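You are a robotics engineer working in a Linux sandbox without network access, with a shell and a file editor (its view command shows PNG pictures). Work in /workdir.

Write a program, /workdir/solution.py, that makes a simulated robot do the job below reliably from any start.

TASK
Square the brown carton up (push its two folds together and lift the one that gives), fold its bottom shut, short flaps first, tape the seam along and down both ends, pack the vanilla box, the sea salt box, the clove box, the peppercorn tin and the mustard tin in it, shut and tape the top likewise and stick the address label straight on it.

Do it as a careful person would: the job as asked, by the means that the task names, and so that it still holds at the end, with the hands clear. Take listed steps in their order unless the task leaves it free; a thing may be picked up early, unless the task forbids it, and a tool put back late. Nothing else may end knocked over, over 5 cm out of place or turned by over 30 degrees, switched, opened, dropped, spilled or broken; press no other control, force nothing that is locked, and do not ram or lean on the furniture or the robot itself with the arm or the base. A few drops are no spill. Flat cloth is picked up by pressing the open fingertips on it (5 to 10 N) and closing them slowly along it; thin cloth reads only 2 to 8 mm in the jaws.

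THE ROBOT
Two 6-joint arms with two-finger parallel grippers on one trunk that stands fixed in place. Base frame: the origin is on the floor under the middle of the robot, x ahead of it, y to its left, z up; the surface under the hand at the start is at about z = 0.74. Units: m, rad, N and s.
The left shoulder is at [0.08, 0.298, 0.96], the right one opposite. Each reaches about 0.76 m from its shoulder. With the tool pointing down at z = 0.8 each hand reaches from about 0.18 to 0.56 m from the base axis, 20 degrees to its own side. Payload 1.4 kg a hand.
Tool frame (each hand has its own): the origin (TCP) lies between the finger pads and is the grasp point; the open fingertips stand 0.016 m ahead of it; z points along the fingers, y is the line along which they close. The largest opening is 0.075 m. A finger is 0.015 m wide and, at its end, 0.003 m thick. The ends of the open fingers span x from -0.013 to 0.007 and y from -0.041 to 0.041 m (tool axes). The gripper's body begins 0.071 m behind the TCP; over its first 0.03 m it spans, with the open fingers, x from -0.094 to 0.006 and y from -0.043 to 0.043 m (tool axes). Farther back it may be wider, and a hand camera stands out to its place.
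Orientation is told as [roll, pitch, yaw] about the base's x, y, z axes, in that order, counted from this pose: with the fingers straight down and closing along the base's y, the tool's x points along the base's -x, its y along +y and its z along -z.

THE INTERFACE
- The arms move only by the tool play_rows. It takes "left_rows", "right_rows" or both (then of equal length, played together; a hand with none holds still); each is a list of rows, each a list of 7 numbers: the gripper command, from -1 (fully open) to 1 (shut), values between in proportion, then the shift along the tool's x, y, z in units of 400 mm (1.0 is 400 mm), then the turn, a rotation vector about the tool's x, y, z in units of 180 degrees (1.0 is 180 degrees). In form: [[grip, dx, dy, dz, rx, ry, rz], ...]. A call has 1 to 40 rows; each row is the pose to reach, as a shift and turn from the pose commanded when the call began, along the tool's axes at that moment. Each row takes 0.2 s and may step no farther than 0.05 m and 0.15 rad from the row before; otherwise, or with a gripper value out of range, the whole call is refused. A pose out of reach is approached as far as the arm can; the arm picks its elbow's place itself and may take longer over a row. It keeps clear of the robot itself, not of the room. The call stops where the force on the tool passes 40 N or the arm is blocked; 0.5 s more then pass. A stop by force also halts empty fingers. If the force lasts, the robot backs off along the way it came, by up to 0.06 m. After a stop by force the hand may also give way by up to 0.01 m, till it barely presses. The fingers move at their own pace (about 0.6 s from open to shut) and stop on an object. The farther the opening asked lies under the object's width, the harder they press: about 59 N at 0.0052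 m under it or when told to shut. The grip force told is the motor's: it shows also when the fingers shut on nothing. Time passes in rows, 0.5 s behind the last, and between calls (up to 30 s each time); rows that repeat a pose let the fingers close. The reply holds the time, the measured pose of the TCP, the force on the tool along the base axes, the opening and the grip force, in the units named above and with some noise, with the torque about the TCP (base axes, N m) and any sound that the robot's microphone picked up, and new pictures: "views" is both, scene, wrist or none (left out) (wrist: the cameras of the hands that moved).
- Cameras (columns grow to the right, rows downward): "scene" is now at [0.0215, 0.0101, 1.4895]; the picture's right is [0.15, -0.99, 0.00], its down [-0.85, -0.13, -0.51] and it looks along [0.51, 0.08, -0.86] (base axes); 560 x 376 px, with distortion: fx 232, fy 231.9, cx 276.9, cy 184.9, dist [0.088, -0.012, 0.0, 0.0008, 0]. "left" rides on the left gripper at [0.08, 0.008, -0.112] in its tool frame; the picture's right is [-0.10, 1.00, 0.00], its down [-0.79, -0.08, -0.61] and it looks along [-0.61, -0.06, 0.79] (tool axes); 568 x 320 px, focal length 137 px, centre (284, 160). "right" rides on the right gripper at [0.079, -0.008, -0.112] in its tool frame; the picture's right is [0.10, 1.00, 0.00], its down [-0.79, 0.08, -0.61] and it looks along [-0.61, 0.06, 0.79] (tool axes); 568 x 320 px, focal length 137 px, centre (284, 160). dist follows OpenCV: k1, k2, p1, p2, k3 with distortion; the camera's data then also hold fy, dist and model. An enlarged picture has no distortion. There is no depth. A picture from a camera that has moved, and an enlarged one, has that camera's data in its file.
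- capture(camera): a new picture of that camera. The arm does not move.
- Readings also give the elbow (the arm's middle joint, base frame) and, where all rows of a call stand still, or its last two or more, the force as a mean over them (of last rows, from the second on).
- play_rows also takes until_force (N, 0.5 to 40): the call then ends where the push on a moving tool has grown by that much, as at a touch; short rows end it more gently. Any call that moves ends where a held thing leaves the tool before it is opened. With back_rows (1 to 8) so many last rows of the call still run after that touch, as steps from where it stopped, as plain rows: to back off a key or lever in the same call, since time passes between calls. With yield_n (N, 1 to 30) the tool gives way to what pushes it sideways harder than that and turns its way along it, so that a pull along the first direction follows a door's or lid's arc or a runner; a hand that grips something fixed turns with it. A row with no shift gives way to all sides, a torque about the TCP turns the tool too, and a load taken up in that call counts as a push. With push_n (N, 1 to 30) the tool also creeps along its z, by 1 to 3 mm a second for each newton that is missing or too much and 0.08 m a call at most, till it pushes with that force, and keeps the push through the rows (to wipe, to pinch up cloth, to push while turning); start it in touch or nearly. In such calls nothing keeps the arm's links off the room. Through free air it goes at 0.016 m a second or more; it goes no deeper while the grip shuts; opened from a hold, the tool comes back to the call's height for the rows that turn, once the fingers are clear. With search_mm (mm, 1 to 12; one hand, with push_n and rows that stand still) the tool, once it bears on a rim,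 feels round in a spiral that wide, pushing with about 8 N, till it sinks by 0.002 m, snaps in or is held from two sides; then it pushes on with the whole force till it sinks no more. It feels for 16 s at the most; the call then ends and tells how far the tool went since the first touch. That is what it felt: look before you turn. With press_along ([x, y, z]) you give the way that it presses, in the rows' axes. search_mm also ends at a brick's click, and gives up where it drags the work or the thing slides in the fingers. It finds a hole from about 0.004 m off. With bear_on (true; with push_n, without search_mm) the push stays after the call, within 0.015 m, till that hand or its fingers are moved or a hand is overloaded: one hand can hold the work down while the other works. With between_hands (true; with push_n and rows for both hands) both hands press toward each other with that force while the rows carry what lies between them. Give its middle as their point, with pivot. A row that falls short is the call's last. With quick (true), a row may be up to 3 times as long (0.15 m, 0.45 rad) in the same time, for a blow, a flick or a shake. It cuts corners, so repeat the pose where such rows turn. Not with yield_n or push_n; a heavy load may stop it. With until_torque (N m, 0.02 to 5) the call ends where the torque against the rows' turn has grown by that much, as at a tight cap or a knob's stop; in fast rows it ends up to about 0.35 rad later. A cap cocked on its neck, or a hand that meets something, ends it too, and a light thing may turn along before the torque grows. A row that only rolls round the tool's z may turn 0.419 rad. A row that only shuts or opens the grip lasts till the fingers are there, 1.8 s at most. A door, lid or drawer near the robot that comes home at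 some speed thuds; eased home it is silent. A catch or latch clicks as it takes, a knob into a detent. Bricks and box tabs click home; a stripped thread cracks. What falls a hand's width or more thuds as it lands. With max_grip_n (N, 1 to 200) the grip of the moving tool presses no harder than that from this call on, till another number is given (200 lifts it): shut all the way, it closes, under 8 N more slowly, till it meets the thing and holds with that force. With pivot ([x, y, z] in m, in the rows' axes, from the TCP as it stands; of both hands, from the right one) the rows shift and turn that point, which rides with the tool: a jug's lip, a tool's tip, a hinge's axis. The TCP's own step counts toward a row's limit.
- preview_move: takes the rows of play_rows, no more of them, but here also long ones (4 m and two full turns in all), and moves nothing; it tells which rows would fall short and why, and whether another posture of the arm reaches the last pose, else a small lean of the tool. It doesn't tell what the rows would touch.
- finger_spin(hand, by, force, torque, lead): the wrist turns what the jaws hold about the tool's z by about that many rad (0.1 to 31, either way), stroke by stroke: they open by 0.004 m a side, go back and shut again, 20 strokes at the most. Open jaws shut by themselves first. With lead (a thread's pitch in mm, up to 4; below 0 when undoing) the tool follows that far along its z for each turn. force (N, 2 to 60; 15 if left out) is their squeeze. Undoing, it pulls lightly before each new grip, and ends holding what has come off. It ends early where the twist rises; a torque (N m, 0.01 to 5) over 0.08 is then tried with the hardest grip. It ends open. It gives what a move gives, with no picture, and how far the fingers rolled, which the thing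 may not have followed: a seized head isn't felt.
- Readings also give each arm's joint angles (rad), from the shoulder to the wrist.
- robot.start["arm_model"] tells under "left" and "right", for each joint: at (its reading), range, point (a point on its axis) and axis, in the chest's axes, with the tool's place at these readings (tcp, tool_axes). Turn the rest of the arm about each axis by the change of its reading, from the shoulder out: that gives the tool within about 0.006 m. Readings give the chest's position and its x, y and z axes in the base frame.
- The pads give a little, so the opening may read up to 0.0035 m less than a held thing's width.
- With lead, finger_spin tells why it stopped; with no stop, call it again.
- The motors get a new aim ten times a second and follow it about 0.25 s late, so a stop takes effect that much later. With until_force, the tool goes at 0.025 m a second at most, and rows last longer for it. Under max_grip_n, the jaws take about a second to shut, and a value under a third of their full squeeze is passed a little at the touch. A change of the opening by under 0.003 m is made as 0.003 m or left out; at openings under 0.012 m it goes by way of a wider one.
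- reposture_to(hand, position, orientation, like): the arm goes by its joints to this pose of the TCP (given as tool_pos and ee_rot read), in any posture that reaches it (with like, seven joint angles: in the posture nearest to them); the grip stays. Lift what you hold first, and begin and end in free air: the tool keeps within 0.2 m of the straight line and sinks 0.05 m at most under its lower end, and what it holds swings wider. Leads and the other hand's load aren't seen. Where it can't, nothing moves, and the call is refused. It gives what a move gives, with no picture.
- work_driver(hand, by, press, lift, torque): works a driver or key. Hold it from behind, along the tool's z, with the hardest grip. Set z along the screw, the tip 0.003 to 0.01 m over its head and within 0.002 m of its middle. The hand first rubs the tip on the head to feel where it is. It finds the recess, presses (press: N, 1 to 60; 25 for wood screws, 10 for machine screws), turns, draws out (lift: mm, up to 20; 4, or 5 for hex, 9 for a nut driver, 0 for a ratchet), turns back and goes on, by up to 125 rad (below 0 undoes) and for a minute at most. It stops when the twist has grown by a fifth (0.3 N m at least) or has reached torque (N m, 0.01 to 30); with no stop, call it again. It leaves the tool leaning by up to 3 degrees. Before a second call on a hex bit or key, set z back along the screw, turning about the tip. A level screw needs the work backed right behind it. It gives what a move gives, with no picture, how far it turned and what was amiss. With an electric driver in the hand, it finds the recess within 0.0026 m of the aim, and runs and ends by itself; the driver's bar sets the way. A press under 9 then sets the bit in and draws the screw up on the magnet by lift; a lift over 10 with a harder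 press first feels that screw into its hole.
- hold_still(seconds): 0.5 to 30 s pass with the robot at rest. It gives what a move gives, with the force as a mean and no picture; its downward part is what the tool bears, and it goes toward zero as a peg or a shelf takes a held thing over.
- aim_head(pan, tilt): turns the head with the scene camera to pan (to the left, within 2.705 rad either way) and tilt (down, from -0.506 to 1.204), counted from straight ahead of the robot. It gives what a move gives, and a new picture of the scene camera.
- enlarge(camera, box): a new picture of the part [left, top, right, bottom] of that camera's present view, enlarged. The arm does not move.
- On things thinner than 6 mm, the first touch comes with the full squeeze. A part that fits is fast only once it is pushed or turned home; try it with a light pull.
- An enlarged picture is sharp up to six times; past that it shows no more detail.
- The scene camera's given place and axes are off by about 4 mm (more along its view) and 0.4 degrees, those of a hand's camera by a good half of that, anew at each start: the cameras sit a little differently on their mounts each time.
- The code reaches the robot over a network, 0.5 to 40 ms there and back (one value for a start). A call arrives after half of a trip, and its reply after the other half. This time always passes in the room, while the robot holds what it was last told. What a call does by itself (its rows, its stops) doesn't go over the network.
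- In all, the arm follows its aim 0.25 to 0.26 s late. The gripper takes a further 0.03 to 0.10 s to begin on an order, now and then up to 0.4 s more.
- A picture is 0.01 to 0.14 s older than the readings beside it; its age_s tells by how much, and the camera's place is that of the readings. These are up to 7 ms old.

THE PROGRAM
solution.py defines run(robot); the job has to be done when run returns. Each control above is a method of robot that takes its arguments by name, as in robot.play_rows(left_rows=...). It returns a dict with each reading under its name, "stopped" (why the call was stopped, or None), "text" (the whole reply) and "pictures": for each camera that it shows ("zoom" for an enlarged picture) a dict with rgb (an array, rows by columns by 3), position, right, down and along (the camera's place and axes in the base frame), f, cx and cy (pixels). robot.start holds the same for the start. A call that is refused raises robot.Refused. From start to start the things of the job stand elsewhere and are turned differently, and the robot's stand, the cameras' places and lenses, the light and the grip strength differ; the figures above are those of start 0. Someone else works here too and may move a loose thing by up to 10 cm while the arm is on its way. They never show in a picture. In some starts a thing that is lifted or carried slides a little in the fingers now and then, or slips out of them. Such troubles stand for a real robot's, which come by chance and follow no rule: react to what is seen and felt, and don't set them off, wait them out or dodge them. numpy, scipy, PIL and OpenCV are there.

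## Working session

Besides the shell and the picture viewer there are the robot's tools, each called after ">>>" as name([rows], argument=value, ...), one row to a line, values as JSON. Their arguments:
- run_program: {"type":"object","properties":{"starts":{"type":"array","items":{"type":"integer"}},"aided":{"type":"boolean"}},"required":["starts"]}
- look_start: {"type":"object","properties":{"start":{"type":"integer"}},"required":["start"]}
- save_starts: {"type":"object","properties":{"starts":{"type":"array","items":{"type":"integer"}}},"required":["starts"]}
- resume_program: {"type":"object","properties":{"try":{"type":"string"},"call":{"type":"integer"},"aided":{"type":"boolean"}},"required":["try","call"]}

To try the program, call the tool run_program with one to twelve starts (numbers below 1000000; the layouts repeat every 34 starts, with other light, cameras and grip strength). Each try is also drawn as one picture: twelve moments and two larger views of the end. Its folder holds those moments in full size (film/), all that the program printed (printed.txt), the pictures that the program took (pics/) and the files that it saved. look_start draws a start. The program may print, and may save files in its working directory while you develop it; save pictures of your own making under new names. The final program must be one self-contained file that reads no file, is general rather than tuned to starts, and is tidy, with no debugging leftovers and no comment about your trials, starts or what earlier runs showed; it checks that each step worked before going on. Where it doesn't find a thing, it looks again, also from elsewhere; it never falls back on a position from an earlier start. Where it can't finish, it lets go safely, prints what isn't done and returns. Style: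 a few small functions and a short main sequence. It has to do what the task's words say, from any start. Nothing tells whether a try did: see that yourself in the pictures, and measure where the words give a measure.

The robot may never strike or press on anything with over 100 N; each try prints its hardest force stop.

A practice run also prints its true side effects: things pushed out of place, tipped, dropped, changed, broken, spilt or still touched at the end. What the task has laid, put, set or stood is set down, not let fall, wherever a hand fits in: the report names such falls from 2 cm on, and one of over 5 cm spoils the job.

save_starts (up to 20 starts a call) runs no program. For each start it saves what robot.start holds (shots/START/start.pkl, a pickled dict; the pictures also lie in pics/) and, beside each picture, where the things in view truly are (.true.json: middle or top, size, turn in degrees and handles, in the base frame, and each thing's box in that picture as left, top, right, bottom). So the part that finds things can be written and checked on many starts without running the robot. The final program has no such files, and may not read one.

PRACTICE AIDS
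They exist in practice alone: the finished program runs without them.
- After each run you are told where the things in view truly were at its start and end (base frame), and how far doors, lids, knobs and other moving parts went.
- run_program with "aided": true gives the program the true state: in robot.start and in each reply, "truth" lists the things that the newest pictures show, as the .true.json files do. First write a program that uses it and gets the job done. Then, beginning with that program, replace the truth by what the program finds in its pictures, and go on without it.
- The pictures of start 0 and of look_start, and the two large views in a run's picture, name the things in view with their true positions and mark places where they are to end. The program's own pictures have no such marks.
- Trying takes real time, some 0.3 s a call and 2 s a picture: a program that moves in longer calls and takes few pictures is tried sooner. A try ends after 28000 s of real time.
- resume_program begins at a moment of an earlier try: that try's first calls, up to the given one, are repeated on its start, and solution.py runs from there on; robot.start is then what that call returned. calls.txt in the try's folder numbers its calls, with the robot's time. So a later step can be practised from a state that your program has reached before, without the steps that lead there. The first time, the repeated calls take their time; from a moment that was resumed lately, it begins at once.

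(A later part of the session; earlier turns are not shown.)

```bash
cd /workdir && cat src/h_carton.py src/i_flaps.py
```

```text
# ---------------------------------------------------------------- moving and squaring the carton

FINGERTIP = vec(0.004, 0, 0.016)
AT_FOLD = {'left': (vec(0.004, -0.003, 0.016), rx(-33) @ attitude(0, 15), SHUT), 'right': (vec(0.004, 0.0075, 0.016), rx(38) @ attitude(0, 15), 0.009)}
FLAT_RIM = np.vstack([grid(np.linspace(-0.126, 0.126, 13), (-0.255, 0.105), [0]), grid((-0.126, 0.126), np.linspace(-0.255, 0.105, 19), [0])])


def fixtures(bench):
    """What has to stay where it is, as obstacles."""
    return bench.boxes(bench.carton, *bench.items)


def choose_site(bench):
    """Choose where the carton is worked on, in easy reach and clear of the feeder, the leaflet and the table's edge."""
    spots = grid(np.arange(0.39, 0.47, 0.005), np.arange(-0.02, 0.13, 0.005), [0.8])
    room = np.min([distance(spots, box) for box in fixtures(bench)[1:]], 0)
    score = np.minimum(room - 0.24, 0) + np.minimum(bench.inside(spots) - 0.11, 0) - 0.3 * np.linalg.norm(spots[:, :2] - (0.425, 0), axis=1)
    bench.site = vec(*spots[score.argmax(), :2], 0)


def site_zone(bench):
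    return upright(bench.site[0] + 0.015, bench.site[1], (0.36, 0.4, 0.1), TABLE)


def fold(angle):
    """Where the right fold is when the carton has opened by an angle, from the middle of the wall that it lies on."""
    return vec(0, -LENGTH / 2 - WIDTH * np.cos(angle * DEG), 0.002 + WIDTH * np.sin(angle * DEG))


def flat_room(bench, places):
    """The gap that the flat carton leaves to the fixtures at some places."""
    rims = (places * vec(1, 1, 0) + (TABLE + 0.005) * Z)[..., None, :] + FLAT_RIM @ np.swapaxes(rz(places[..., 2]), -1, -2)
    return np.min([distance(rims, box).min(-1) for box in fixtures(bench)[1:]], 0)


def rate_squaring(bench, places):
    """How good some places of the flat carton are for squaring it; under zero they will not do."""
    origins, frames = places * vec(1, 1, 0) + TABLE * Z, rz(places[:, 2])
    scores = [100 * flat_room(bench, places), 100 * bench.inside(origins + frames @ fold(0)) - 3, 100 * bench.inside(origins) - 7]
    for hand, path in zip(bench.hands, ([vec(0, 0.117, 0.002)], [fold(2) - 0.012 * Y, fold(45), fold(90), fold(135)])):
        hand.tip, axes, opening = AT_FOLD[hand.side]
        tips = origins[:, None] + np.array(path) @ np.swapaxes(frames, 1, 2)
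        scores.append(rate(hand, tips, (frames @ axes)[:, None], opening, fixtures(bench)[1:]) - 2.0)
    lifting = bench.right.solve(origins + frames @ vec(-0.018, -0.12, 0.118), frames @ ry(-68) @ attitude(90, 52, 180))[1]
    return np.min(scores + [10 * lifting], 0)


def slide_path(start, via, goal):
    """Places of the flat carton on the way from start by via to goal; its middle moves in straight lines."""
    middle = lambda place, sign: place + sign * apply(rz(place[..., 2]), WIDTH / 2 * Y)
    t = np.linspace(0, 1, 7)[:, None]
    a, b, c = (middle(place, -1)[..., None, :] for place in np.broadcast_arrays(start, via, goal))
    return middle(np.concatenate([a + t * (b - a), b + t[1:] * (c - b)], -2), 1)


def plan_slide(bench):
    """The way of the flat carton to a place where it can be squared, as a list of places."""
    start = bench.carton.place
    places = np.vstack([start, grid(np.arange(0.36, 0.51, 0.02), np.arange(-0.04, 0.25, 0.02), range(-30, 31, 10))])
    effort = np.linalg.norm((places - start) * vec(1, 1, 0.002), axis=1) + np.linalg.norm((places - bench.site) * vec(1, 1, 0.003), axis=1)
    goal = places[(np.minimum(rate_squaring(bench, places), 1.2) - 3 * effort + 0.3 * (places == start).all(1)).argmax()]
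    detours = grid(np.arange(-0.09, 0.1, 0.03), np.arange(-0.09, 0.1, 0.03), vec(-0.4, 0, 0.4) * (goal - start)[2])
    paths = slide_path(start, slide_path(start, start, goal)[9] + detours, goal)
    room = np.minimum(flat_room(bench, paths), np.minimum(0.012, flat_room(bench, start) + np.linspace(0, 0.04, 13)))
    support = bench.inside(paths - apply(rz(paths[..., 2]), WIDTH / 2 * Y)).min(1)
    return paths[(room.sum(1) + np.minimum(support - 0.07, 0) - 0.05 * np.linalg.norm(detours * vec(1, 1, 0.001), axis=1)).argmax()]


def squaring_zone(bench):
    """Where the flat carton and the hands will pass, as boxes."""
    path = plan_slide(bench)
    flat = lambda place, y, size: block(vec(*place[:2], TABLE) + rz(place[2]) @ (y * Y), rz(place[2]), size)
    return [flat(place, -0.075, (0.27, 0.38, 0.1)) for place in path[1:]] + [flat(path[-1], 0.06, (0.28, 0.24, 0.1)), site_zone(bench)]


def slide(bench, path):
    """Slide the flat carton along some places with a fingertip of each hand."""
    middles = path * vec(1, 1, 0) - apply(rz(path[:, 2]), WIDTH / 2 * Y) + (TABLE + 0.008) * Z
    turns, back = rz(path[:, 2] - path[:, 2].mean()), np.clip(0.43 - middles[:, 0].mean(), -0.03, 0.03)
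    routes = {}
    for hand in bench.hands:
        hand.tip = FINGERTIP
        points = [way(p, attitude(-45 * hand.sign, 30), push=-6 * Z) for p in middles + turns @ vec(back, 0.095 * hand.sign, 0)]
        beside = upright(0.45, middles[:, 1].mean() - 0.15 * hand.sign, (1, 0.33, 0.6), TABLE)
        routes[hand] = suited(hand, points, SHUT, bench.boxes(bench.carton)[1:] + [beside], range(-75, 76, 15), range(-24, 9, 8))
    bench.approach({hand: way(route[0]['p'] + 0.04 * Z, route[0]['R'], opening=SHUT) for hand, route in routes.items()})
    bench.move({hand: [way(route[0]['p']), dict(route[0], rows=3)] for hand, route in routes.items()}, 0.06)
    bench.track({hand: route[1:] + route[-1:] for hand, route in routes.items()}, 6.0, np.diag([1.0, 1, 0]))
    bench.move({hand: [way(hand.pose()[0], push=np.zeros(3)), way(hand.pose()[0] + 0.06 * Z)] for hand in routes}, 0.08)


def lay_out(bench):
    """Bring the flat carton to where both hands get at its folds."""
    for _ in range(8):
        bench.park()
        carton = bench.see_carton(0.5, 0.01)
        path = plan_slide(bench)
        if np.linalg.norm((path[-1] - carton.place) * vec(1, 1, 0.002)) < 0.03 and rate_squaring(bench, carton.place[None])[0] > 0:
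            return
        within = (np.abs(path - carton.place) < vec(0.15, 0.15, 36)).all(1)
        path = path[:max(2, within.cumprod().sum())]
        slide(bench, path[np.unique(np.linspace(0, len(path) - 1, 5).round().astype(int))])
        carton.place = path[-1]
    raise Failed('the flat carton does not slide into place')


def on_table(carton, point):
    return carton.at(*point - (BOARD + WIDTH / 2) * Z)


def meet_folds(bench, start):
    """Set a fingertip behind the left fold and push the carton against it with another. Gives how far that one lies off its fold."""
    (left, right), carton = bench.hands, bench.carton
    F = carton.frame()[1]
    outside = {left: on_table(carton, vec(0.004, LENGTH / 2 + 0.008, 0.002)), right: on_table(carton, fold(start) + vec(0.004, -0.012, 0))}
    for hand in outside:
        hand.tip = AT_FOLD[hand.side][0]
    bench.approach({hand: way(outside[hand] + 0.025 * Z, F @ AT_FOLD[hand.side][1], opening=AT_FOLD[hand.side][2]) for hand in outside})
    bench.move({hand: way(outside[hand], push=-1.5 * Z * (hand is left or start < 8)) for hand in outside}, 0.05)
    raised = (right.pose()[0] - outside[right])[2] + 0.001
    carton.place = carton.place + F @ vec(0, (left.pose()[0] - outside[left]) @ F @ Y + 0.011, 0)
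    end = on_table(carton, fold(start)) + raised * Z
    bench.move({right: [way(outside[right] + raised * Z, push=np.zeros(3)), way(end), way(push=F @ (4 * Y))]}, 0.03)
    bench.move({left: way(push=F @ vec(0, -6, -2)), right: way(push=F @ (6 * Y))})
    return raised * Z + F @ Y * ((right.pose()[0] - end) @ F @ Y)


def open_tube(bench, start, force):
    """Push the folds together and lift the right one till the carton is square."""
    (left, right), carton = bench.hands, bench.carton
    offset, F = meet_folds(bench, start), carton.frame()[1]
    apart = lambda: np.linalg.norm(left.pose()[0] - right.pose()[0])
    chord = lambda angle: np.linalg.norm(fold(angle) - vec(0, LENGTH / 2, 0.002))

    def bend(angles, force):
        pushes = [F @ rx(-angle) @ vec(0, np.interp(angle, [20, 40, 60], [force, min(force, 7), 3.5]), 1.5) for angle in angles]
        bench.move({right: [way(on_table(carton, fold(angle)) + offset, push=push) for angle, push in zip(angles, pushes)],
                    left: [way(push=-push * vec(1, 1, 0) - 2 * Z) for push in pushes]}, 0.05)

    slack = apart() - chord(start)
    if start < 40:
        bend([start + 3, *np.arange(start + 3, 44, 3), 44], force)
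        if abs(apart() - chord(44) - slack) > 0.013:
            bend([30, 20, 10, 3], 3)
            raise Failed('the folds did not give')
    bend(np.arange(np.clip(start, 44, 86) + 4, 93, 4), force)


def square_up(bench, forces):
    """Open the carton and bend it well past square, so that it springs back to square."""
    (left, right), carton = bench.hands, bench.carton
    bench.park()
    if bench.see_carton(25, 0.01 if carton.shear > 170 else 3).shear > 170:
        carton.shear = 178.0
        lay_out(bench)
    open_tube(bench, 180 - carton.shear, next(forces))
    F, carton.shear = carton.frame()[1], 88.0
    bench.move({left: [way(push=np.zeros(3)), way(on_table(carton, vec(-0.01, LENGTH / 2 + 0.03, 0.03)))]})
    bench.park(left)
    press = lambda angle, force: way(on_table(carton, fold(angle)), push=force * F @ vec(0, 0.2 - np.cos(angle * DEG), -np.sin(angle * DEG)))
    bench.move({right: [press(angle, 4) for angle in range(96, 137, 4)]})
    bench.wait(30)
    bench.move({right: [press(angle, 1) for angle in range(130, 105, -4)]})
    bench.move({right: [way(on_table(carton, fold(100) + 0.012 * Z), push=np.zeros(3)), way(on_table(carton, fold(90) + vec(0, -0.07, 0.04)))]}, 0.05)
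    bench.park()
    if abs(bench.see_carton(25).shear - 90) > 8:
        raise Failed('the carton does not stay square')


def lifting_route(bench, hand, middles, frames):
    """Waypoints on which two fingertips go to an end wall, go along with the carton and leave it.
    Their pads grip only while the fingers stand within 40 degrees of square to the wall."""
    hand.tip, t = vec(0.005, 0, 0.016), np.clip(np.linspace(-1 / 3, 4 / 3, 11), 0, 1)
    near, up = (0.035, 0.018) if bench.carton.standing else (0.022, 0.038)
    away = np.outer([1] + [0] * 9 + [1], (0, 0.02 * hand.sign, 0.012))
    places = middles + frames @ vec(-near, 0.1085 * hand.sign, up) + away
    g = grid((15, 30, *range(40, 81, 5)), (26, 32, 38), (26, 32, 38, 48, 58)[:3 + 2 * bench.carton.braced()], (0, 8))
    axes = frames @ ry(-g[:, :1] - g[:, 3:] * (t - 0.5)) @ attitude(-90 * hand.sign, 90 - g[:, 1:2] - t ** 3 * (g[:, 2:3] - g[:, 1:2]), 180)
    score = rate(hand, np.broadcast_to(places, axes.shape[:-1]), axes, 0.05, bench.boxes(bench.carton)) - (((g - (55, 32, 32, 0)) / (50, 40, 16, 10)) ** 2).sum(1)
    return [way(p, R, push=-9 * hand.sign * frame @ Y) for p, R, frame in zip(places, axes[score.argmax()], frames)]


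def lift_to_site(bench, after, angle):
    """Take the carton between both hands by its ends, turn its near side up by an angle and set it down as it is to be after."""
    carton, t = bench.carton, np.linspace(0, 1, 7)
    (start, F), end = carton.frame(), after.frame()[0]
    frames = np.array([F] * 2 + list(rz((1 - t) * carton.place[2]) @ ry(angle * t)) + [ry(angle)] * 2)
    lowest = ((np.vstack(carton.solids()).reshape(-1, 3) - start) @ F @ frames[2:-2, 2].T).min(0)
    middles = np.array([start] * 2 + [vec(*(start + k * (end - start))[:2], TABLE + 0.02 - z) for k, z in zip(t, lowest)] + [end] * 2)
    routes = {hand: lifting_route(bench, hand, middles, frames) for hand in bench.hands}
    bench.approach({hand: dict(route[0], opening=0.05) for hand, route in routes.items()})
    bench.move({hand: [way(route[1]['p']), dict(route[1], rows=3)] for hand, route in routes.items()}, 0.05)
    if abs(np.linalg.norm(bench.left.pose()[0] - bench.right.pose()[0]) - 0.217) > 0.018:
        raise Failed('the hands did not get the carton between them')
    bench.move({hand: route[2:-2] for hand, route in routes.items()}, 0.1)
    before = carton.but(place=after.place)
    vars(carton).update(vars(after))
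    bench.move({hand: [route[-2], way(push=route[-2]['push'] - Z, rows=2), way(push=np.zeros(3)), way(route[-1]['p'])] for hand, route in routes.items()}, 0.05)
    bench.park()
    try:
        bench.see_carton()
    except Failed:
        vars(carton).update(vars(before))
        raise


def roll_over(bench, standing):
    """Turn the carton's near side up, so that it stands if it lay and lies if it stood."""
    bench.park()
    carton = bench.see_carton()
    if (np.abs(carton.place - bench.site) > vec(0.025, 0.035, 10)).any():
        lift_to_site(bench, carton.but(place=bench.site), 0)
    if carton.standing != standing:
        low, high = (carton.low, carton.high) if carton.standing else (np.where(carton.high > 60, 90.0, 0.0), np.zeros(4))
        lift_to_site(bench, carton.but(place=bench.site, standing=standing, low=low, high=high, shear=90.0), 90)


def spin(bench, goal, sides):
    """Turn the standing carton on the table between two fingertips, at its long sides or at its ends."""
    carton, routes = bench.carton, {}
    start, above = carton.place, 0.02 if carton.low.min() < 60 else 0.03
    for hand in bench.hands:
        hand.tip, points = FINGERTIP, []
        for t, gap in [(0, 0.025), *[(t, 0) for t in np.linspace(0, 1, 7)], (1, 0.025)]:
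            place = start + t * (goal - start)
            (middle, F), yaw = carton.frame(place), place[2]
            out = hand.sign * F @ (X if sides else Y)
            if hand is bench.left:
                axes = attitude(-92 if sides else 0.9 * yaw - 90, 58)
            else:
                axes = attitude(yaw + 5, 58) if sides else attitude(80 + 0.14 * yaw, 62, 0.35 * yaw)
            points.append(way(middle + out * ((WIDTH if sides else LENGTH) / 2 + BOARD + gap) + above * Z, axes, push=-5 * out))
        routes[hand] = suited(hand, points, SHUT, bench.boxes(carton), range(-20, 21, 10), range(-18, 13, 6))
    bench.approach({hand: dict(route[0], opening=SHUT) for hand, route in routes.items()})
    bench.move({hand: [way(route[1]['p']), dict(route[1], rows=3)] for hand, route in routes.items()}, 0.05)
    bench.move({hand: route[2:-1] for hand, route in routes.items()}, 0.08)
    carton.place = goal + vec(0, 0, (start - goal)[2] * (0 if sides else 0.2))
    bench.move({hand: [way(push=np.zeros(3)), way(route[-1]['p'])] for hand, route in routes.items()}, 0.05)


def steer(bench, goal):
    """Bring the standing carton to a place, and see it there."""
    for _ in range(6):
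        bench.park()
        now = bench.see_carton().place
        if (np.abs(now - goal) < vec(0.018, 0.018, 6)).all():
            return bench.carton
        sides = now[2] > (33 if goal[2] > 45 else 50)
        yaw = max(goal[2], 38) if sides else min(1.15 * goal[2] - 0.15 * now[2], 52)
        part = np.clip((yaw - now[2]) / (goal[2] - now[2]), 0, 1) if abs(goal[2] - now[2]) > 15 else 1
        spin(bench, vec(*(now + part * (goal - now))[:2], yaw), sides)
    raise Failed('the carton does not turn into place')


# ---------------------------------------------------------------- the flaps

FAR, LEFT, NEAR, RIGHT = range(4)


def short_wall(hand):
    return LEFT if hand.sign > 0 else RIGHT


def flap_angle(carton, wall, point):
    """How far a high flap is bent in if a point lies on its outer face."""
    hinge, inward = carton.flap(wall, 0, 0.003, 0)
    return wrap(np.arctan2((point - hinge) @ inward, (point - hinge)[2]) / DEG - 60) + 60


def fold_short_flaps(bench, depth, seconds):
    """Bend both short flaps well past level and hold them there, so that they spring back to about level."""
    carton, routes = bench.carton, {}
    if carton.low.min() > 60:
        steer(bench, bench.site)
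    else:
        roll_over(bench, True)
    F = carton.frame()[1]
    for hand in bench.hands:
        hand.tip, wall, points = vec(0, 0, 0.016), short_wall(hand), []
        first = min(carton.high[wall], 70)
        for angle, off in [(first, 0.025), *[(angle, 0.004) for angle in np.linspace(first, depth, 20)]]:
            place, inward = carton.flap(wall, angle, off, 0.058)
            lean = np.interp(angle, [-30, 10, 90, 130, 150], [58, 45, 40, 32, 27])
            points.append(way(place, F @ attitude(-90 * hand.sign, lean), push=inward * np.clip(angle / 35, 0, 3.5)))
        routes[hand] = suited(hand, points, 0.03, fixtures(bench), (-10, 0, 10), (0, 5))
    bench.approach({hand: dict(route[0], opening=0.03) for hand, route in routes.items()})
    bench.move({hand: route[1:-2] for hand, route in routes.items()}, 0.08)
    bench.track({hand: route[-2:] + route[-1:] for hand, route in routes.items()}, 3.0)
    bent = min(flap_angle(carton, short_wall(hand), hand.pose()[0]) for hand in routes)
    bench.wait(seconds)
    bench.move({hand: [way(point['p'], point['R'], push=np.zeros(3)) for point in route[:8:-2]] + [way(carton.at(0, 0.07 * hand.sign, 0.15))]
                for hand, route in routes.items()}, 0.1)
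    carton.high[[LEFT, RIGHT]] = 0.63 * bent - 4
    if bent < depth - 20:
        raise Failed('the short flaps did not go in')


def spread_short_flaps(bench):
    """Bend the short flaps outward, to let the hand in."""
    carton, routes = steer(bench, bench.site), {}
    for hand in bench.hands:
        hand.tip, wall = vec(0, 0, 0.016), short_wall(hand)
        inside, axes = carton.flap(wall, carton.high[wall], -0.028)[0], carton.frame()[1] @ attitude(0, 25)
        points = [way(inside + 0.035 * Z, axes), way(inside, axes)]
        for angle in np.linspace(carton.high[wall], -62, 9):
            place, inward = carton.flap(wall, angle, -0.006)
            points.append(way(place, axes, push=inward * np.clip(angle / 15, -3, 0)))
        routes[hand] = suited(hand, points, SHUT, fixtures(bench), range(-30, 31, 15), (-10, 0, 10))
    bench.approach({hand: dict(route[0], opening=SHUT) for hand, route in routes.items()})
    bench.move({hand: route[1:] for hand, route in routes.items()}, 0.06)
    bench.wait(10)
    bench.move({hand: [way(point['p'], push=np.zeros(3)) for point in route[:2:-1] + route[:1]] for hand, route in routes.items()}, 0.1)
    carton.high[[LEFT, RIGHT]] = -32
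    bench.park()
    if bench.see_carton(flaps=12).high[[LEFT, RIGHT]].max() > -15:
        raise Failed('the short flaps did not stay spread')


def long_flap_route(bench, hand, along):
    """Waypoints on which a hand folds its long flap: one in front of it, then one every 8.5 degrees from 5 to 90."""
    carton, points = bench.carton, []
    hand.tip, wall = FINGERTIP, FAR if hand is bench.left else NEAR
    for i, angle in enumerate([min(carton.high[wall], 0), *np.linspace(5, 90, 11)]):
        off = 0.03 if i == 0 else np.interp(angle, [0, 45, 90], [0.008, 0.004, 0.002]) if wall == FAR else 0.003
        place, inward = carton.flap(wall, angle, off, np.interp(angle, [0, 30, 90], [0.062, 0.064, 0.056]), along)
        axes = attitude(-87, 59) if wall == FAR else carton.frame()[1] @ attitude(0, np.interp(angle, [10, 55], [48, 60]))
        points.append(way(place, axes, push=np.clip(angle / 4, 0, 5) * inward * vec(1, 1, min(1, angle / 60))))
    opening = SHUT if wall == FAR else OPEN
    points = suited(hand, points, opening, fixtures(bench), range(-12, 13, 6) if wall == FAR else [0], range(-10, 11, 5))
    return [dict(point, opening=opening) for point in points]


def fold_together(bench, routes):
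    """Fold both long flaps at once, which does not push the carton sideways."""
    bench.approach({hand: route[0] for hand, route in routes.items()})
    bench.track({hand: route[1:] for hand, route in routes.items()}, give_up=0.03)


def fold_in_turn(bench, routes):
    """Fold the long flaps while the right hand keeps the short ones down till the far flap covers them."""
    (left, right), carton = bench.hands, bench.carton
    over = lambda x, z, **more: way(carton.at(x, 0, 0.05 + z), carton.frame()[1] @ attitude(0, 25), **more)
    plug = suited(right, [over(-0.02, 0.06), over(-0.02, 0.022), over(-0.04, 0.018), over(-0.04, -0.012, push=-4 * Z),
                          over(-0.04, 0.012, push=np.zeros(3)), over(-0.035, 0.04), over(-0.035, 0.1)], OPEN, fixtures(bench), leans=(0, 5, 10, 15))
    bench.approach({right: dict(plug[0], opening=OPEN), left: routes[left][0]})
    bench.move({right: plug[1:4]}, 0.05)
    bench.track({left: routes[left][1:7]}, give_up=0.03)
    bench.move({right: plug[4:]}, 0.08)
    bench.move({right: [way(carton.at(-0.11, 0, 0.16), routes[right][0]['R']), routes[right][0]]}, 0.12)
    bench.settle(right)
    bench.move({right: routes[right][1:4]}, 0.08)
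    bench.track({left: routes[left][7:]}, give_up=0.03)
    bench.track({right: routes[right][4:]}, give_up=0.03)


def fold_long_flaps(bench, ways):
    """Fold both long flaps over the short ones, and hold them till their creases have set."""
    carton, fold_them = steer(bench, bench.slant), next(ways)
    routes = {hand: long_flap_route(bench, hand, 0.088 * (fold_them is fold_in_turn and hand is bench.left)) for hand in bench.hands[::-1]}
    try:
        fold_them(bench, routes)
        bench.move({hand: way(push=-6.5 * Z) for hand in routes})
        if max(hand.pose()[0][2] for hand in routes) > carton.at(0, 0, HEIGHT / 2 + 0.016)[2]:
            raise Failed('the long flaps did not close')
        bench.wait(30)
        carton.high[[FAR, NEAR]] = 54
    finally:
        bench.move({hand: [way(hand.pose()[0], push=np.zeros(3))] + [way(point['p']) for point in route[-2:5:-2] if point['p'][2] > hand.pose()[0][2]]
                    + [way(carton.at(0.07 * hand.sign, 0, 0.15))] for hand, route in routes.items()}, 0.1)
```

```bash
cd /workdir && cat src/z_dev.py vis.py t3.py
```

```text
# ---------------------------------------------------------------- dev only
import pickle, os, sys, json, time, glob, traceback
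np.set_printoptions(precision=3, suppress=True, linewidth=250)
V = vec
SIDES = ('front', 'left', 'back', 'right')
class Spy:
    def __init__(s, robot):
        s._r = robot; s.start = robot.start; s.Refused = robot.Refused; s.n = 0; s.truth = {}; s.fresh = set(); s.t = 0; s.eat(robot.start)
    def eat(s, r):
        if r.get('truth') is not None:
            s.truth.update({t['name']: t for t in r['truth']}); s.fresh = {t['name'] for t in r['truth']}
        if 'clock' in r: s.t = r['clock']; s.last = r
    def __getattr__(s, name):
        f = getattr(s._r, name)
        def g(**kw):
            r = f(**kw); s.n += 1; s.eat(r); text = r.get('text', '')
            open('replies.txt', 'a').write('#%d %s %s\n' % (s.n, name, text[:1800].replace('\n', ' | ')))
            if r.get('stopped'): log('STOP', r['stopped'][:150], loud=True)
            for l in text.split('\n'):
                if 'out of reach' in l: log('REACH', l[:120], loud=True)
                if l.startswith('heard'): log(l[:100], loud=('rip' not in l and 'snap' not in l))
            return r
        return g
DEV = dict(b=None, depth=0, cpu=time.process_time())
def log(*a, loud=False):
    s = DEV['b'].robot; line = '#%d %.0fs ' % (s.n, s.t) + ' '.join(str(x) for x in a)
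    open('log.txt', 'a').write(' ' * DEV['depth'] + line + '\n')
    if loud: _print(line)
_print = print
def print(*a): log(*a, loud=True)
def true_carton(spy):
    g = lambda n: spy.truth.get(n) if n in spy.fresh else None
    c = lambda n: g('brown carton ' + n)
    lw = next((f(c(n)['now']) for n, f in (('left wall', float), ('right wall', float), ('back wall', lambda a: 180 - a)) if c(n)), 90.)
    low, high = ([c('%s %s flap' % (s, e))['now'] if c('%s %s flap' % (s, e)) else np.nan for s in SIDES] for e in ('bottom', 'top'))
    P = carton_panels(np.zeros(3), np.eye(3), 180 - lw, np.nan_to_num(low), np.nan_to_num(high)); A, B = [], []
    for i, s in enumerate(SIDES):
        for k, t in enumerate((c(s + ' wall') if i else g('brown carton'), c(s + ' bottom flap'), c(s + ' top flap'))):
            if t: A.append(P[3*i + k][:3]); B.append(t['centre'])
    if len(A) < 3: return None
    A, B = np.array(A), np.array(B); R = Rotation.align_vectors(B - B.mean(0), A - A.mean(0))[0].as_matrix()
    return B.mean(0) - R @ A.mean(0), R, lw, np.array(low), np.array(high)
def tr(b):
    c = true_carton(b.robot)
    if c is None: return ''
    f = lambda a: ','.join('?' if np.isnan(x) else '%.0f' % x for x in a); k = np.abs(c[1][2]).argmax()
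    return 'TRUE%s y%.1f up%s%s tilt%.0f sh%.1f bot %s top %s' % (c[0], wrap(np.degrees(np.arctan2(-c[1][0, 0], c[1][1, 0])) - 30, 180) + 30, '+-'[int(c[1][2, k] < 0)], 'xyz'[k], np.degrees(np.arccos(min(1, abs(c[1][2, k])))), 180 - c[2], f(c[3]), f(c[4]))
def true_place(b, thing):
    T = b.robot.truth
    if thing is b.carton:
        c = true_carton(b.robot)
        return None if c is None else V(*c[0][:2], np.degrees(np.arctan2(-c[1][0, 0], c[1][1, 0])))
    t = T.get({'tape gun': 'red tape gun', 'leaflet': 'none'}.get(thing.name, thing.name))
    return t and V(*t['centre'][:2], t.get('yaw', 0) + 90 * (thing is b.label))
def err(b, thing):
    t = true_place(b, thing)
    if t is None or thing.place is None: return '%s %s' % (thing.name[:4], thing.place)
    d = thing.place - t
    return '%s(%.0f,%.0f,%.0f)' % (thing.name[:4], 1e3 * d[0], 1e3 * d[1], 0 if getattr(thing, 'round', 0) else wrap(d[2], 180))
def pack_view(v):
    d = dict(vars(v)); d['rgb'] = cv2.imencode('.png', np.clip(d['rgb'] * 200 + .5, 0, 255).astype('u1'))[1]; d['free'] = cv2.imencode('.png', d['free'].astype('u1'))[1]; return d
def unpack_view(d):
    v = object.__new__(View); vars(v).update(d); v.rgb = cv2.imdecode(d['rgb'], -1).astype('f4') / 200; v.free = cv2.imdecode(d['free'], -1).astype('f4'); return v
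def freeze(b):
    things = (b.leaflet, b.gun, b.label, *b.items)
    held = {h.side: ('grip', g.thing.name, g.side, g.axes, g.place) if isinstance(g, Grip) else ('taping',) if g is TAPING else ('gun', g) for h, g in b.held.items()}
    own = {k: v for k, v in vars(b).items() if k not in ('robot', 'left', 'right', 'hands', 'carton', 'items', 'gun', 'label', 'leaflet', 'eyes', 'scene', 'packed', 'held')}
    return pickle.dumps(dict(hands=[vars(h) for h in b.hands], carton={k: v for k, v in vars(b.carton).items() if not callable(v)}, places=[t.place for t in things],
        packed=[t.name for t in b.packed], own=own, held=held, truth=b.robot.truth, fresh=b.robot.fresh, n=b.robot.n))
def thaw(robot, folder, call, cls=None):
    s = pickle.loads([x for x in records(folder, 'states') if x[0] == call][-1][2]) if not isinstance(call, bytes) else pickle.loads(call)
    fixed = next(records(folder, 'fixed')); b = object.__new__(cls or Bench); vars(b).update(s['own'])
    b.robot = robot; robot.n, robot.truth, robot.fresh = s['n'], s['truth'], s['fresh']
    b.left, b.right = b.hands = object.__new__(Hand), object.__new__(Hand)
    for h, d in zip(b.hands, s['hands']): vars(h).update(d)
    b.carton, b.items, b.gun, b.label, b.leaflet = Carton(), items(), tape_gun(), label_on_feeder(), leaflet(); vars(b.carton).update(s['carton'])
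    for t, p in zip((b.leaflet, b.gun, b.label, *b.items), s['places']): t.place = p
    by = {t.name: t for t in b.items}; b.packed = [by[n] for n in s['packed']]; b.held = {}
    for side, g in s['held'].items():
        h = getattr(b, side)
        if g[0] == 'grip': x = b.held[h] = Grip(h, by[g[1]], g[2], 0); x.axes, x.place = g[3:]
        else: b.held[h] = TAPING if g[0] == 'taping' else g[1]
    b.eyes = {k: unpack_view(v) for k, v in fixed['eyes'].items()}; b.scene = unpack_view(fixed['scene']); return b
def keep(name, x): pickle.dump(x, open(name + '.pkl', 'ab'))
def records(folder, name):
    f = open(folder + '/' + name + '.pkl', 'rb')
    while f.peek(1): yield pickle.load(f)
def keep_fixed(b): keep('fixed', dict(eyes={k: pack_view(v) for k, v in b.eyes.items()}, scene=pack_view(b.scene)))
def brief(x): return x.name if isinstance(x, Thing) else x.side if isinstance(x, Hand) else x.thing.name + '/' + x.hand.side if isinstance(x, Grip) else str(x) if isinstance(x, (int, float, bool)) or isinstance(x, np.ndarray) and x.size == 3 else '.'
def hands_text(b): return ' '.join('%s%s e%s w%.0f' % (h.side[0].upper(), h.pose()[0], ((h.pose()[0] - h.pose(h.goal)[0]) * 1e3).round().astype(int), h.width * 1e3) for h in b.hands)
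def trace(name):
    f = globals()[name]
    def g(b, *a, **k):
        keep('states', (b.robot.n, name, freeze(b))); log(name, *[brief(x) for x in a]); DEV['depth'] += 1
        try: return f(b, *a, **k)
        except Failed as e: log('FAILED', name, e); raise
        finally: log('end', name, tr(b)); DEV['depth'] -= 1
    g.__name__ = name; globals()[name] = g
TRACED = '''survey calibrate make_room shift pick lay pack slide lay_out square_up open_tube lift_to_site roll_over spin steer fold_short_flaps spread_short_flaps fold_together fold_in_turn
fold_long_flaps take_gun lay_gun carry_gun hold_flaps start_strip finish_strip tape_seam take_label stick_label let_go prepare square_carton shut_bottom pack_goods shut_top put_gun_back label_carton'''.split()
for _n in TRACED:
    if _n in globals(): trace(_n)
STEPS[:] = [(n, globals()[f.__name__]) for n, f in STEPS]
def spy_on(cls, name, after):
    f = getattr(cls, name)
    def g(b, *a, **k):
        r = f(b, *a, **k); after(b, r, *a, **k); return r
    setattr(cls, name, g)
def _measured(b, r, view, *a):
    c, met = r[:2]; log('carton', c.place, 'sh%.1f' % c.shear, 'high', c.high.round(), 'met%.2f' % met, err(b, b.carton) if 0 else '', tr(b))
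    keep('cartons', (b.robot.n, pack_view(view), {k: v for k, v in vars(b.carton).items() if not callable(v)}, a, true_carton(b.robot)))
def _view(kind): return lambda b, r, *a, **k: keep('views', (b.robot.n, kind, pack_view(r), freeze(b)))
def _fit(t, r, view, image, guess): DEV['fit'] = r
def _played(b, r, frames, **k):
    open('moves.txt', 'a').write('#%d %.0fs %d rows %s %s %s\n' % (b.robot.n, b.robot.t, len(frames), hands_text(b), ' '.join('F%s' % np.round(b.robot.last[h.side + '_wrist_force']).astype(int) for h in b.hands), tr(b)))
if 'DRY' not in globals():
    spy_on(Bench, 'measure_carton', _measured); spy_on(Bench, 'zoom', _view('zoom')); spy_on(Bench, 'glance', _view('glance')); spy_on(Thing, 'fit', _fit); spy_on(Bench, 'play', _played)
    spy_on(Bench, 'sight', lambda b, r, h, t: log('sight', r, err(b, t), 'met%.2f' % DEV['fit'][1]))
    spy_on(Bench, 'seek', lambda b, r, things, side: log('seek', *[err(b, t) for t in things]))
    _calibrate = calibrate
    def calibrate(b, *a):
        keep_fixed(b); _calibrate(b, *a); log('calibrated', *[err(b, t) for t in b.things(b.leaflet)], *[(h.offset / DEG).round(1) for h in b.hands], loud=LOUD > 1)
    _in_fingers = in_fingers
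    def in_fingers(b, grip):
        g = _in_fingers(b, grip); t = b.robot.truth.get(grip.thing.name)
        mid = lambda g: (lambda p, R: p + R[:, 2] * g.thing.size[2] / 2)(*g.frame(*g.hand.pose()))
        log('in_fingers', g is not grip, 'moved', (mid(g) - mid(grip)) * 1e3, 'true', t and (t['centre'] - mid(grip)) * 1e3); return g
LOUD, RESUME, UNTIL = 1, None, None
_run = run
def run(robot):
    spy = Spy(robot)
    try:
        if RESUME:
            folder, call, then = RESUME(robot); b = DEV['b'] = thaw(spy, glob.glob('/workdir/runs/' + folder + '*')[0], call); keep_fixed(b); then(b); return
        init = Bench.__init__
        def hook(b, r): DEV['b'] = b; b.robot = r; init(b, r)
        Bench.__init__ = hook
        if UNTIL: STEPS[:] = UNTIL(STEPS)
        _run(spy)
    except Exception:
        _print(traceback.format_exc()[-900:])
    finally:
        keep('states', (spy.n, 'end', freeze(DEV['b']))); log('END cpu %.0f' % (time.process_time() - DEV['cpu']), tr(DEV['b']), loud=True)
import pickle,glob,os,sys,time
os.environ['OMP_NUM_THREADS']='1'
DRY=True
for f in sorted(glob.glob('/workdir/src/[a-l]_*.py'))+['/workdir/src/z_dev.py']: exec(compile(open(f).read(),f,'exec'))
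print=_print
from PIL import Image
class Null:
    n=0;t=0;truth={};fresh=set()
def folder(run,start): return '/workdir/runs/%03d_start%d'%(run,start)
def data():
    for d in sorted(glob.glob('/workdir/runs/050*')):
        st,log=pickle.load(open(d+'/data.pkl','rb')); yield int(d[-2:]),st,log,{t['name']:t for l in log[:-1] for t in l[1]['truth']}
def pic(l): return list(l[1]['pictures'].values())[0]
def draw(view,solids,k=1,im=None,col=(0,255,255)):
    if im is None: im=cv2.resize((np.clip(view.rgb,0,1)**.8*255).astype('u1'),None,fx=k,fy=k,interpolation=cv2.INTER_CUBIC)
    for a,b in (view.project(edges(solids))*k if len(solids) else []):
        if np.isfinite([a,b]).all(): cv2.line(im,tuple((a*16-8).astype(int).tolist()),tuple((b*16-8).astype(int).tolist()),col,1,cv2.LINE_8,4)
    return im
def sheet(ims,cols,name='/workdir/pics/a.png'):
    h,w=max(i.shape[0] for i in ims),max(i.shape[1] for i in ims); ims=[np.pad(i,((0,h-i.shape[0]),(0,w-i.shape[1]),(0,0))) for i in ims]; ims+=[0*ims[0]]*(-len(ims)%cols)
    Image.fromarray(np.vstack([np.hstack(ims[i:i+cols]) for i in range(0,len(ims),cols)])).save(name)
from vis import *
f=folder(int(sys.argv[1]),int(sys.argv[2])); ns=[int(x) for x in sys.argv[3:]]
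ims=[(np.clip(unpack_view(v).rgb,0,1)**.8*255).astype('u1') for n,v,*r in records(f,'cartons') if n in ns]
sheet(ims,2)
```

```bash
cd /workdir && cat src/j_tape.py src/k_label.py
```

```text
# ---------------------------------------------------------------- the tape

GUN_MASS, GUN_CENTRE, ROLLER = 0.5, vec(0.02, -0.005, 0.029), vec(0.1415, -0.0505, 0.029)
GUN_SPHERES = np.array([[*vec(0.035, 0.009, 0.029) + rz(a) @ (0.03 * X), 0.028] for a in range(0, 360, 60)] + [[0.1, -0.035, 0.029, 0.028]]
                       + [[0.1415, -0.0505, z, 0.013] for z in (0.013, 0.045)] + [[u, -0.0173, 0.029, 0.016] for u in (-0.14, -0.11, -0.03)])
TAPING = vec(-0.052, -0.0173, 0.025), attitude(0, 8, 180)


def carrying(lean):
    return vec(-0.07, -0.0173, 0.025), attitude(0, lean)


def hold_gun(hand, hold, point=np.zeros(3), lifted=False):
    """Let a point of the gun be the hand's tip; hold is the tool's place and axes in the gun's frame."""
    place, axes = hold
    hand.tip, hand.centre, hand.mass = (point - place) @ axes, (GUN_CENTRE - place) @ axes, GUN_MASS * lifted
    hand.load = np.column_stack([(GUN_SPHERES[:, :3] - place) @ axes, GUN_SPHERES[:, 3]])[:len(GUN_SPHERES) * lifted]


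def rate_gun(bench, hold, places, lift):
    hold_gun(bench.right, hold)
    origins = (places * vec(1, 1, 0) + TABLE * Z)[:, None] + np.outer((0, lift), Z)
    return rate(bench.right, origins, (rz(places[:, 2]) @ hold[1])[:, None], 0.06, bench.boxes(bench.gun, bench.carton, *bench.items))


def choose_gun_rest(bench):
    """Choose where the gun is laid between the grip that fetches it and the one that tapes with it."""
    places = grid(np.arange(0.3, 0.53, 0.02), np.arange(-0.58, -0.27, 0.02), range(40, 101, 10))
    centres = (places * vec(1, 1, 0) + TABLE * Z)[:, None] + GUN_SPHERES[:, :3] @ np.swapaxes(rz(places[:, 2]), 1, 2)
    room = np.min([distance(centres, box) - GUN_SPHERES[:, 3] for box in bench.label.boxes() + [site_zone(bench)]], (0, 2))
    score = rate_gun(bench, TAPING, places, 0.12) + np.minimum(rate_gun(bench, carrying(26), places, 0.07), 2)
    score += 150 * np.minimum(room - 0.025, 0) + 150 * np.minimum(bench.inside(centres[:, :7]).min(1) - 0.025, 0)
    bench.gun_rest = places[(score - 3 * np.linalg.norm((places - bench.gun_home)[:, :2], axis=1)).argmax()]


def roller(carton, y, z, tilt, along=0.0, up=0.0):
    """A waypoint for the gun's roller, from the middle of the seam, with the gun tilted back and pushing along the seam and up."""
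    F = carton.frame()[1]
    return way(carton.at(0, y, 0.054 + z), F @ rx(-tilt) @ ry(90) @ rx(180) @ TAPING[1], push=F @ vec(0, along, up))


def choose_slant(bench):
    """Choose where the carton stands for the long flaps and the tape, so that the gun gets down both of its ends."""
    places = bench.site * vec(1, 1, 0) + grid(np.arange(-0.01, 0.08, 0.015), np.arange(-0.045, 0.03, 0.015), range(59, 75, 3))
    stations = (-0.135, -0.05, 3), (-0.115, 0.02, 3), (-0.02, 0.012, 0), (0.102, 0.012, 25), (0.13, 0, 55), (0.1205, -0.05, 55), (0.15, -0.04, 30)
    hold_gun(bench.right, TAPING, ROLLER, True)
    score = np.zeros(len(places))
    for low in (0.0, 90.0):
        paths = [[roller(bench.carton.but(place=place, standing=True, low=np.full(4, low)), *station) for station in stations] for place in places]
        score += rate(bench.right, *(np.array([[point[k] for point in path] for path in paths]) for k in 'pR'), 0.022, bench.boxes(bench.gun, bench.carton, *bench.items))
    hold_gun(bench.right, TAPING)
    score += 100 * np.minimum(bench.inside(places) - 0.125, 0) - (((places - vec(0.465, 0, 65)) / vec(0.07, 0.07, 12)) ** 2).sum(1)
    bench.slant = places[score.argmax()]


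def take_gun(bench, hold, lift):
    """Grip the gun by its handle and lift it."""
    hand, gun = bench.right, bench.gun
    hold_gun(hand, hold)
    bench.approach({hand: way(gun.at(0, 0, 0.07), gun.frame()[1] @ hold[1], opening=0.06)})
    if not bench.sight(hand, gun):
        raise Failed('the tape gun is not where it was')
    bench.move({hand: [way(gun.at(0, 0, 0.04), gun.frame()[1] @ hold[1]), way(gun.at(0, 0, 0))]}, 0.08)
    if hand.lag() < 0.014:
        bench.move({hand: way(opening=SHUT, rows=5)}, max_grip_n=200)
    if abs(hand.width - 0.021) > 0.005:
        bench.move({hand: [way(opening=0.06, rows=3), way(gun.at(0, 0, 0.07))]}, 0.1)
        raise Failed('the hand did not get the tape gun')
    hold_gun(hand, hold, lifted=True)
    bench.held[hand] = hold
    bench.move({hand: way(gun.at(0, 0, lift))}, 0.08)


def lay_gun(bench, place, lift):
    """Lay the gun down at a place."""
    hand, gun, hold = bench.right, bench.gun, bench.held[bench.right]
    origin, R = gun.frame(place)
    hold_gun(hand, hold, lifted=True)
    bench.travel(hand, way(origin + lift * Z, R @ hold[1]), bench.boxes(gun), 0.12)
    bench.settle(hand)
    bench.move({hand: way(origin + 0.006 * Z)}, 0.08)
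    hold_gun(hand, hold)
    gun.place = place
    del bench.held[hand]
    bench.move({hand: [way(origin, rows=3), way(opening=0.06, rows=4), way(origin + 0.08 * Z)]}, 0.1)


def carry_gun(bench, gun, place):
    """Move the gun to another place on the table, and see that it lies there."""
    for _ in range(3):
        if (np.abs(wrap(gun.place - place)) < vec(0.015, 0.015, 8)).all():
            return
        hold = carrying(max(range(10, 51, 8), key=lambda lean: rate_gun(bench, carrying(lean), np.array([gun.place, place]), 0.07).min() - lean / 60))
        take_gun(bench, hold, 0.07)
        lay_gun(bench, place, 0.07)
        if not bench.sight(bench.right, gun):
            raise Failed('the tape gun does not lie where it was put')


def hold_flaps(bench, x, y, axes, opening, force):
    """Press on the long flaps with the left hand."""
    hand, carton = bench.left, bench.carton
    hand.tip = vec(0, 0, 0.016)
    above, down = suited(hand, [way(carton.at(x, y, z), axes) for z in (0.12 if x == 0 else 0.08, 0.056)], opening, fixtures(bench), (-10, 0, 10), (-5, 0, 5, 10))
    bench.approach({hand: dict(above, opening=opening)})
    bench.move({hand: [dict(down, push=-0.6 * force * Z * (x == 0)), way(push=-force * Z)]}, 0.05)
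    if hand.pose()[0][2] > down['p'][2] + 0.012:
        raise Failed('the long flaps do not stay down')


def lift_off(bench, hand):
    bench.move({hand: [way(hand.pose()[0], push=np.zeros(3)), way(hand.pose()[0] + 0.04 * Z)]}, 0.06)


def start_strip(bench, gun):
    """Press the tape's end to the far end wall, and roll it up that wall and along half of the seam."""
    hand, at = bench.right, lambda *station: roller(bench.carton, *station)
    if hand not in bench.held:
        carry_gun(bench, gun, bench.gun_rest)
        take_gun(bench, TAPING, 0.12)
    hold_gun(hand, TAPING, ROLLER, True)
    bench.travel(hand, at(-0.14, 0.03, 3), bench.boxes(gun), 0.12)
    bench.settle(hand)
    bench.move({hand: [at(-0.135, -0.05, 3), at(-0.1205, -0.05, 3), at(-0.1205, -0.05, 3, 8.5), way(rows=3)]}, 0.04)
    bench.heard = ''
    bench.move({hand: [at(-0.1205, -0.006, 3, 8.5), at(-0.1205, 0, 3, 2), at(-0.115, 0.02, 3), at(-0.095, 0.02, 0),
                       at(-0.095, 0.012, 0, 0, -7), at(-0.02, 0.012, 0, 0, -7)]}, 0.04)
    if 'rip' not in bench.sounds():
        bench.move({hand: at(-0.02, 0.05, 0)}, 0.05)
        raise Failed('the tape did not stick')


def finish_strip(bench):
    """Roll the tape along the rest of the seam and down the near end wall, and cut it by tilting the gun."""
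    (left, right), at = bench.hands, lambda *station: roller(bench.carton, *station)
    bench.move({right: [at(0.05, 0.012, 5, 0, -7), at(0.102, 0.012, 25, 0, -7), at(0.105, 0.012, 25), at(0.128, 0.012, 45), at(0.132, -0.012, 55)]}, 0.04)
    bench.move({right: [at(0.1205, -0.012, 55), at(0.1205, -0.012, 55, -8)], left: [way(), way(push=bench.carton.frame()[1] @ vec(0, 6, -14))]}, 0.03)
    bench.heard = ''
    bench.move({right: at(0.1205, -0.05, 55, -8)}, 0.04)
    for tilt in (45, 38, 30, 22, 14):
        if 'snap' not in bench.sounds():
            bench.move({right: at(0.1205, -0.05, tilt, -8)}, 0.03)
    bench.move({right: [way(push=np.zeros(3)), at(0.15, -0.04, 30)], left: way(push=-10 * Z)}, 0.04)
    bench.move({right: [at(0.15, 0.05, 20), at(-0.1, 0.08, 10)]}, 0.1)
    if 'snap' not in bench.sounds():
        raise Failed('the tape was not cut')


def tape_seam(bench):
    """Tape the seam between the long flaps, and down both ends."""
    left, right = bench.hands
    insist(bench, carry_gun, bench.gun, bench.gun_rest)
    carton = steer(bench, bench.slant)
    hold_flaps(bench, 0, 0.06, carton.frame()[1] @ attitude(-90, 45), 0.05, 12)
    carton.high[:] = 90
    insist(bench, start_strip, bench.gun, keep=True)
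    bench.move({left: [way(push=np.zeros(3)), way(carton.at(0, 0.08, 0.084))]}, 0.05)
    hold_flaps(bench, 0.053, 0.03, attitude(-92, 68), 0.02, 14)
    finish_strip(bench)
    lay_gun(bench, bench.gun_rest, 0.12)
    lift_off(bench, left)
    bench.park()
    if bench.see_carton(flaps=15).high[[FAR, NEAR]].min() < 75:
        raise Failed('the tape does not hold the flaps down')
    carton.high[:] = 90


# ---------------------------------------------------------------- the label

PINCH, SHEET = vec(-0.003, 0, 0.016), block(vec(-0.003, 0, 0.061), np.eye(3), (0.076, 0.0004, 0.114))


def take_label(bench, label):
    """Pinch the end of the label that stands out of the feeder, and peel it off."""
    hand = bench.right
    hand.tip = PINCH
    path = lambda: [way(label.at(x, 0, 0.0748 + z), label.frame()[1] @ attitude(0, 45, -90))
                    for x, z in ((-0.085, 0.005), (-0.046, 0), (-0.076, 0.01), (-0.106, 0.11))]
    axes = label.frame()[1].T @ suited(hand, path(), 0.04, bench.boxes(), (-8, 0, 8), (0,))[0]['R']
    bench.approach({hand: way(path()[0]['p'], label.frame()[1] @ axes, opening=0.04)})
    if not bench.sight(hand, label):
        raise Failed('the label is not where it was')
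    _, at, off, up = (way(point['p'], label.frame()[1] @ axes) for point in path())
    bench.move({hand: at}, 0.05)
    bench.settle(hand)
    bench.move({hand: [way(opening=0.02, rows=3), way(opening=SHUT, rows=5)]})
    bench.move({hand: [off, up]}, 0.05)


def on_flap(carton, y, z):
    """A point over the middle line of the label's place on the near top flap."""
    return carton.at(-0.027, y, 0.0535 + z)


def labelling(bench, carton):
    """The best way for the right hand to roll the label down from its far end on: a score and waypoints."""
    bench.right.tip, angles, leans = PINCH, vec(60, 40, 30, 20, 10, 0) * DEG, vec(65, 60, 55, 50)
    places = np.array([on_flap(carton, 0.094 * np.cos(a) - 0.057, 0.005 + 0.094 * np.sin(a)) for a in angles])
    axes = np.repeat(carton.frame()[1] @ attitude(-90, leans, -90)[:, None], len(places), 1)
    score = rate(bench.right, np.broadcast_to(places, axes.shape[:-1]), axes, 0.02, fixtures(bench)) - (65 - leans) / 20
    return score.max(), [way(p, R) for p, R in zip(places, axes[score.argmax()])]


def choose_labelling_place(bench):
    """Choose where the carton stands to be labelled, if possible where it is."""
    places = bench.carton.place + grid(vec(-0.04, -0.02, 0), vec(-0.06, -0.04, -0.02, 0), vec(0, 7, 14, 21))
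    room = np.min([distance(places * vec(1, 1, 0) + 0.8 * Z, box) for box in fixtures(bench)[1:]], 0)
    score = np.array([min(labelling(bench, bench.carton.but(place=place))[0], 2.4) for place in places])
    score += 100 * np.minimum(room - 0.16, 0) + 100 * np.minimum(bench.inside(places) - 0.11, 0) - np.abs(places - bench.carton.place) @ vec(8, 8, 0.02)
    return places[score.argmax()]


def stick_label(bench, label):
    """Lay the label on the near top flap, along the seam, and wipe it on."""
    (left, right), carton = bench.hands, bench.carton
    take_label(bench, label)
    F, arc = carton.frame()[1], labelling(bench, carton)[1]
    right.load = np.array([[-0.003 + x, 0, z, 0.02] for x in (-0.025, 0.025) for z in (0.046, 0.096)])
    bench.approach({right: arc[0]})
    bench.move({right: arc[1:]}, 0.04)
    right.load, left.tip = np.zeros((0, 4)), vec(0, 0, 0.016)
    wipe = [way(on_flap(carton, y, z), attitude(-103, 56)) for y, z in ((-0.04, 0.04), (-0.04, 0.003), (0.05, 0.003))]
    above, down, end = suited(left, wipe, 0.02, fixtures(bench), range(-10, 21, 5), range(-10, 11, 5))
    bench.approach({left: dict(above, opening=0.02)})
    bench.move({left: [down, way(push=-9 * Z, rows=3)]}, 0.05)
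    free = arc[-1]['p'] + 0.01 * arc[-1]['R'][:, 1] * np.sign(arc[-1]['R'][2, 1])
    bench.move({right: [way(free, opening=0.02, rows=4), way(free + 0.04 * F @ Y), way(free + F @ vec(-0.09, 0.05, 0.04))]}, 0.05)
    bench.park(right)
    bench.move({left: end}, 0.04)
    lift_off(bench, left)
    bench.park()
```

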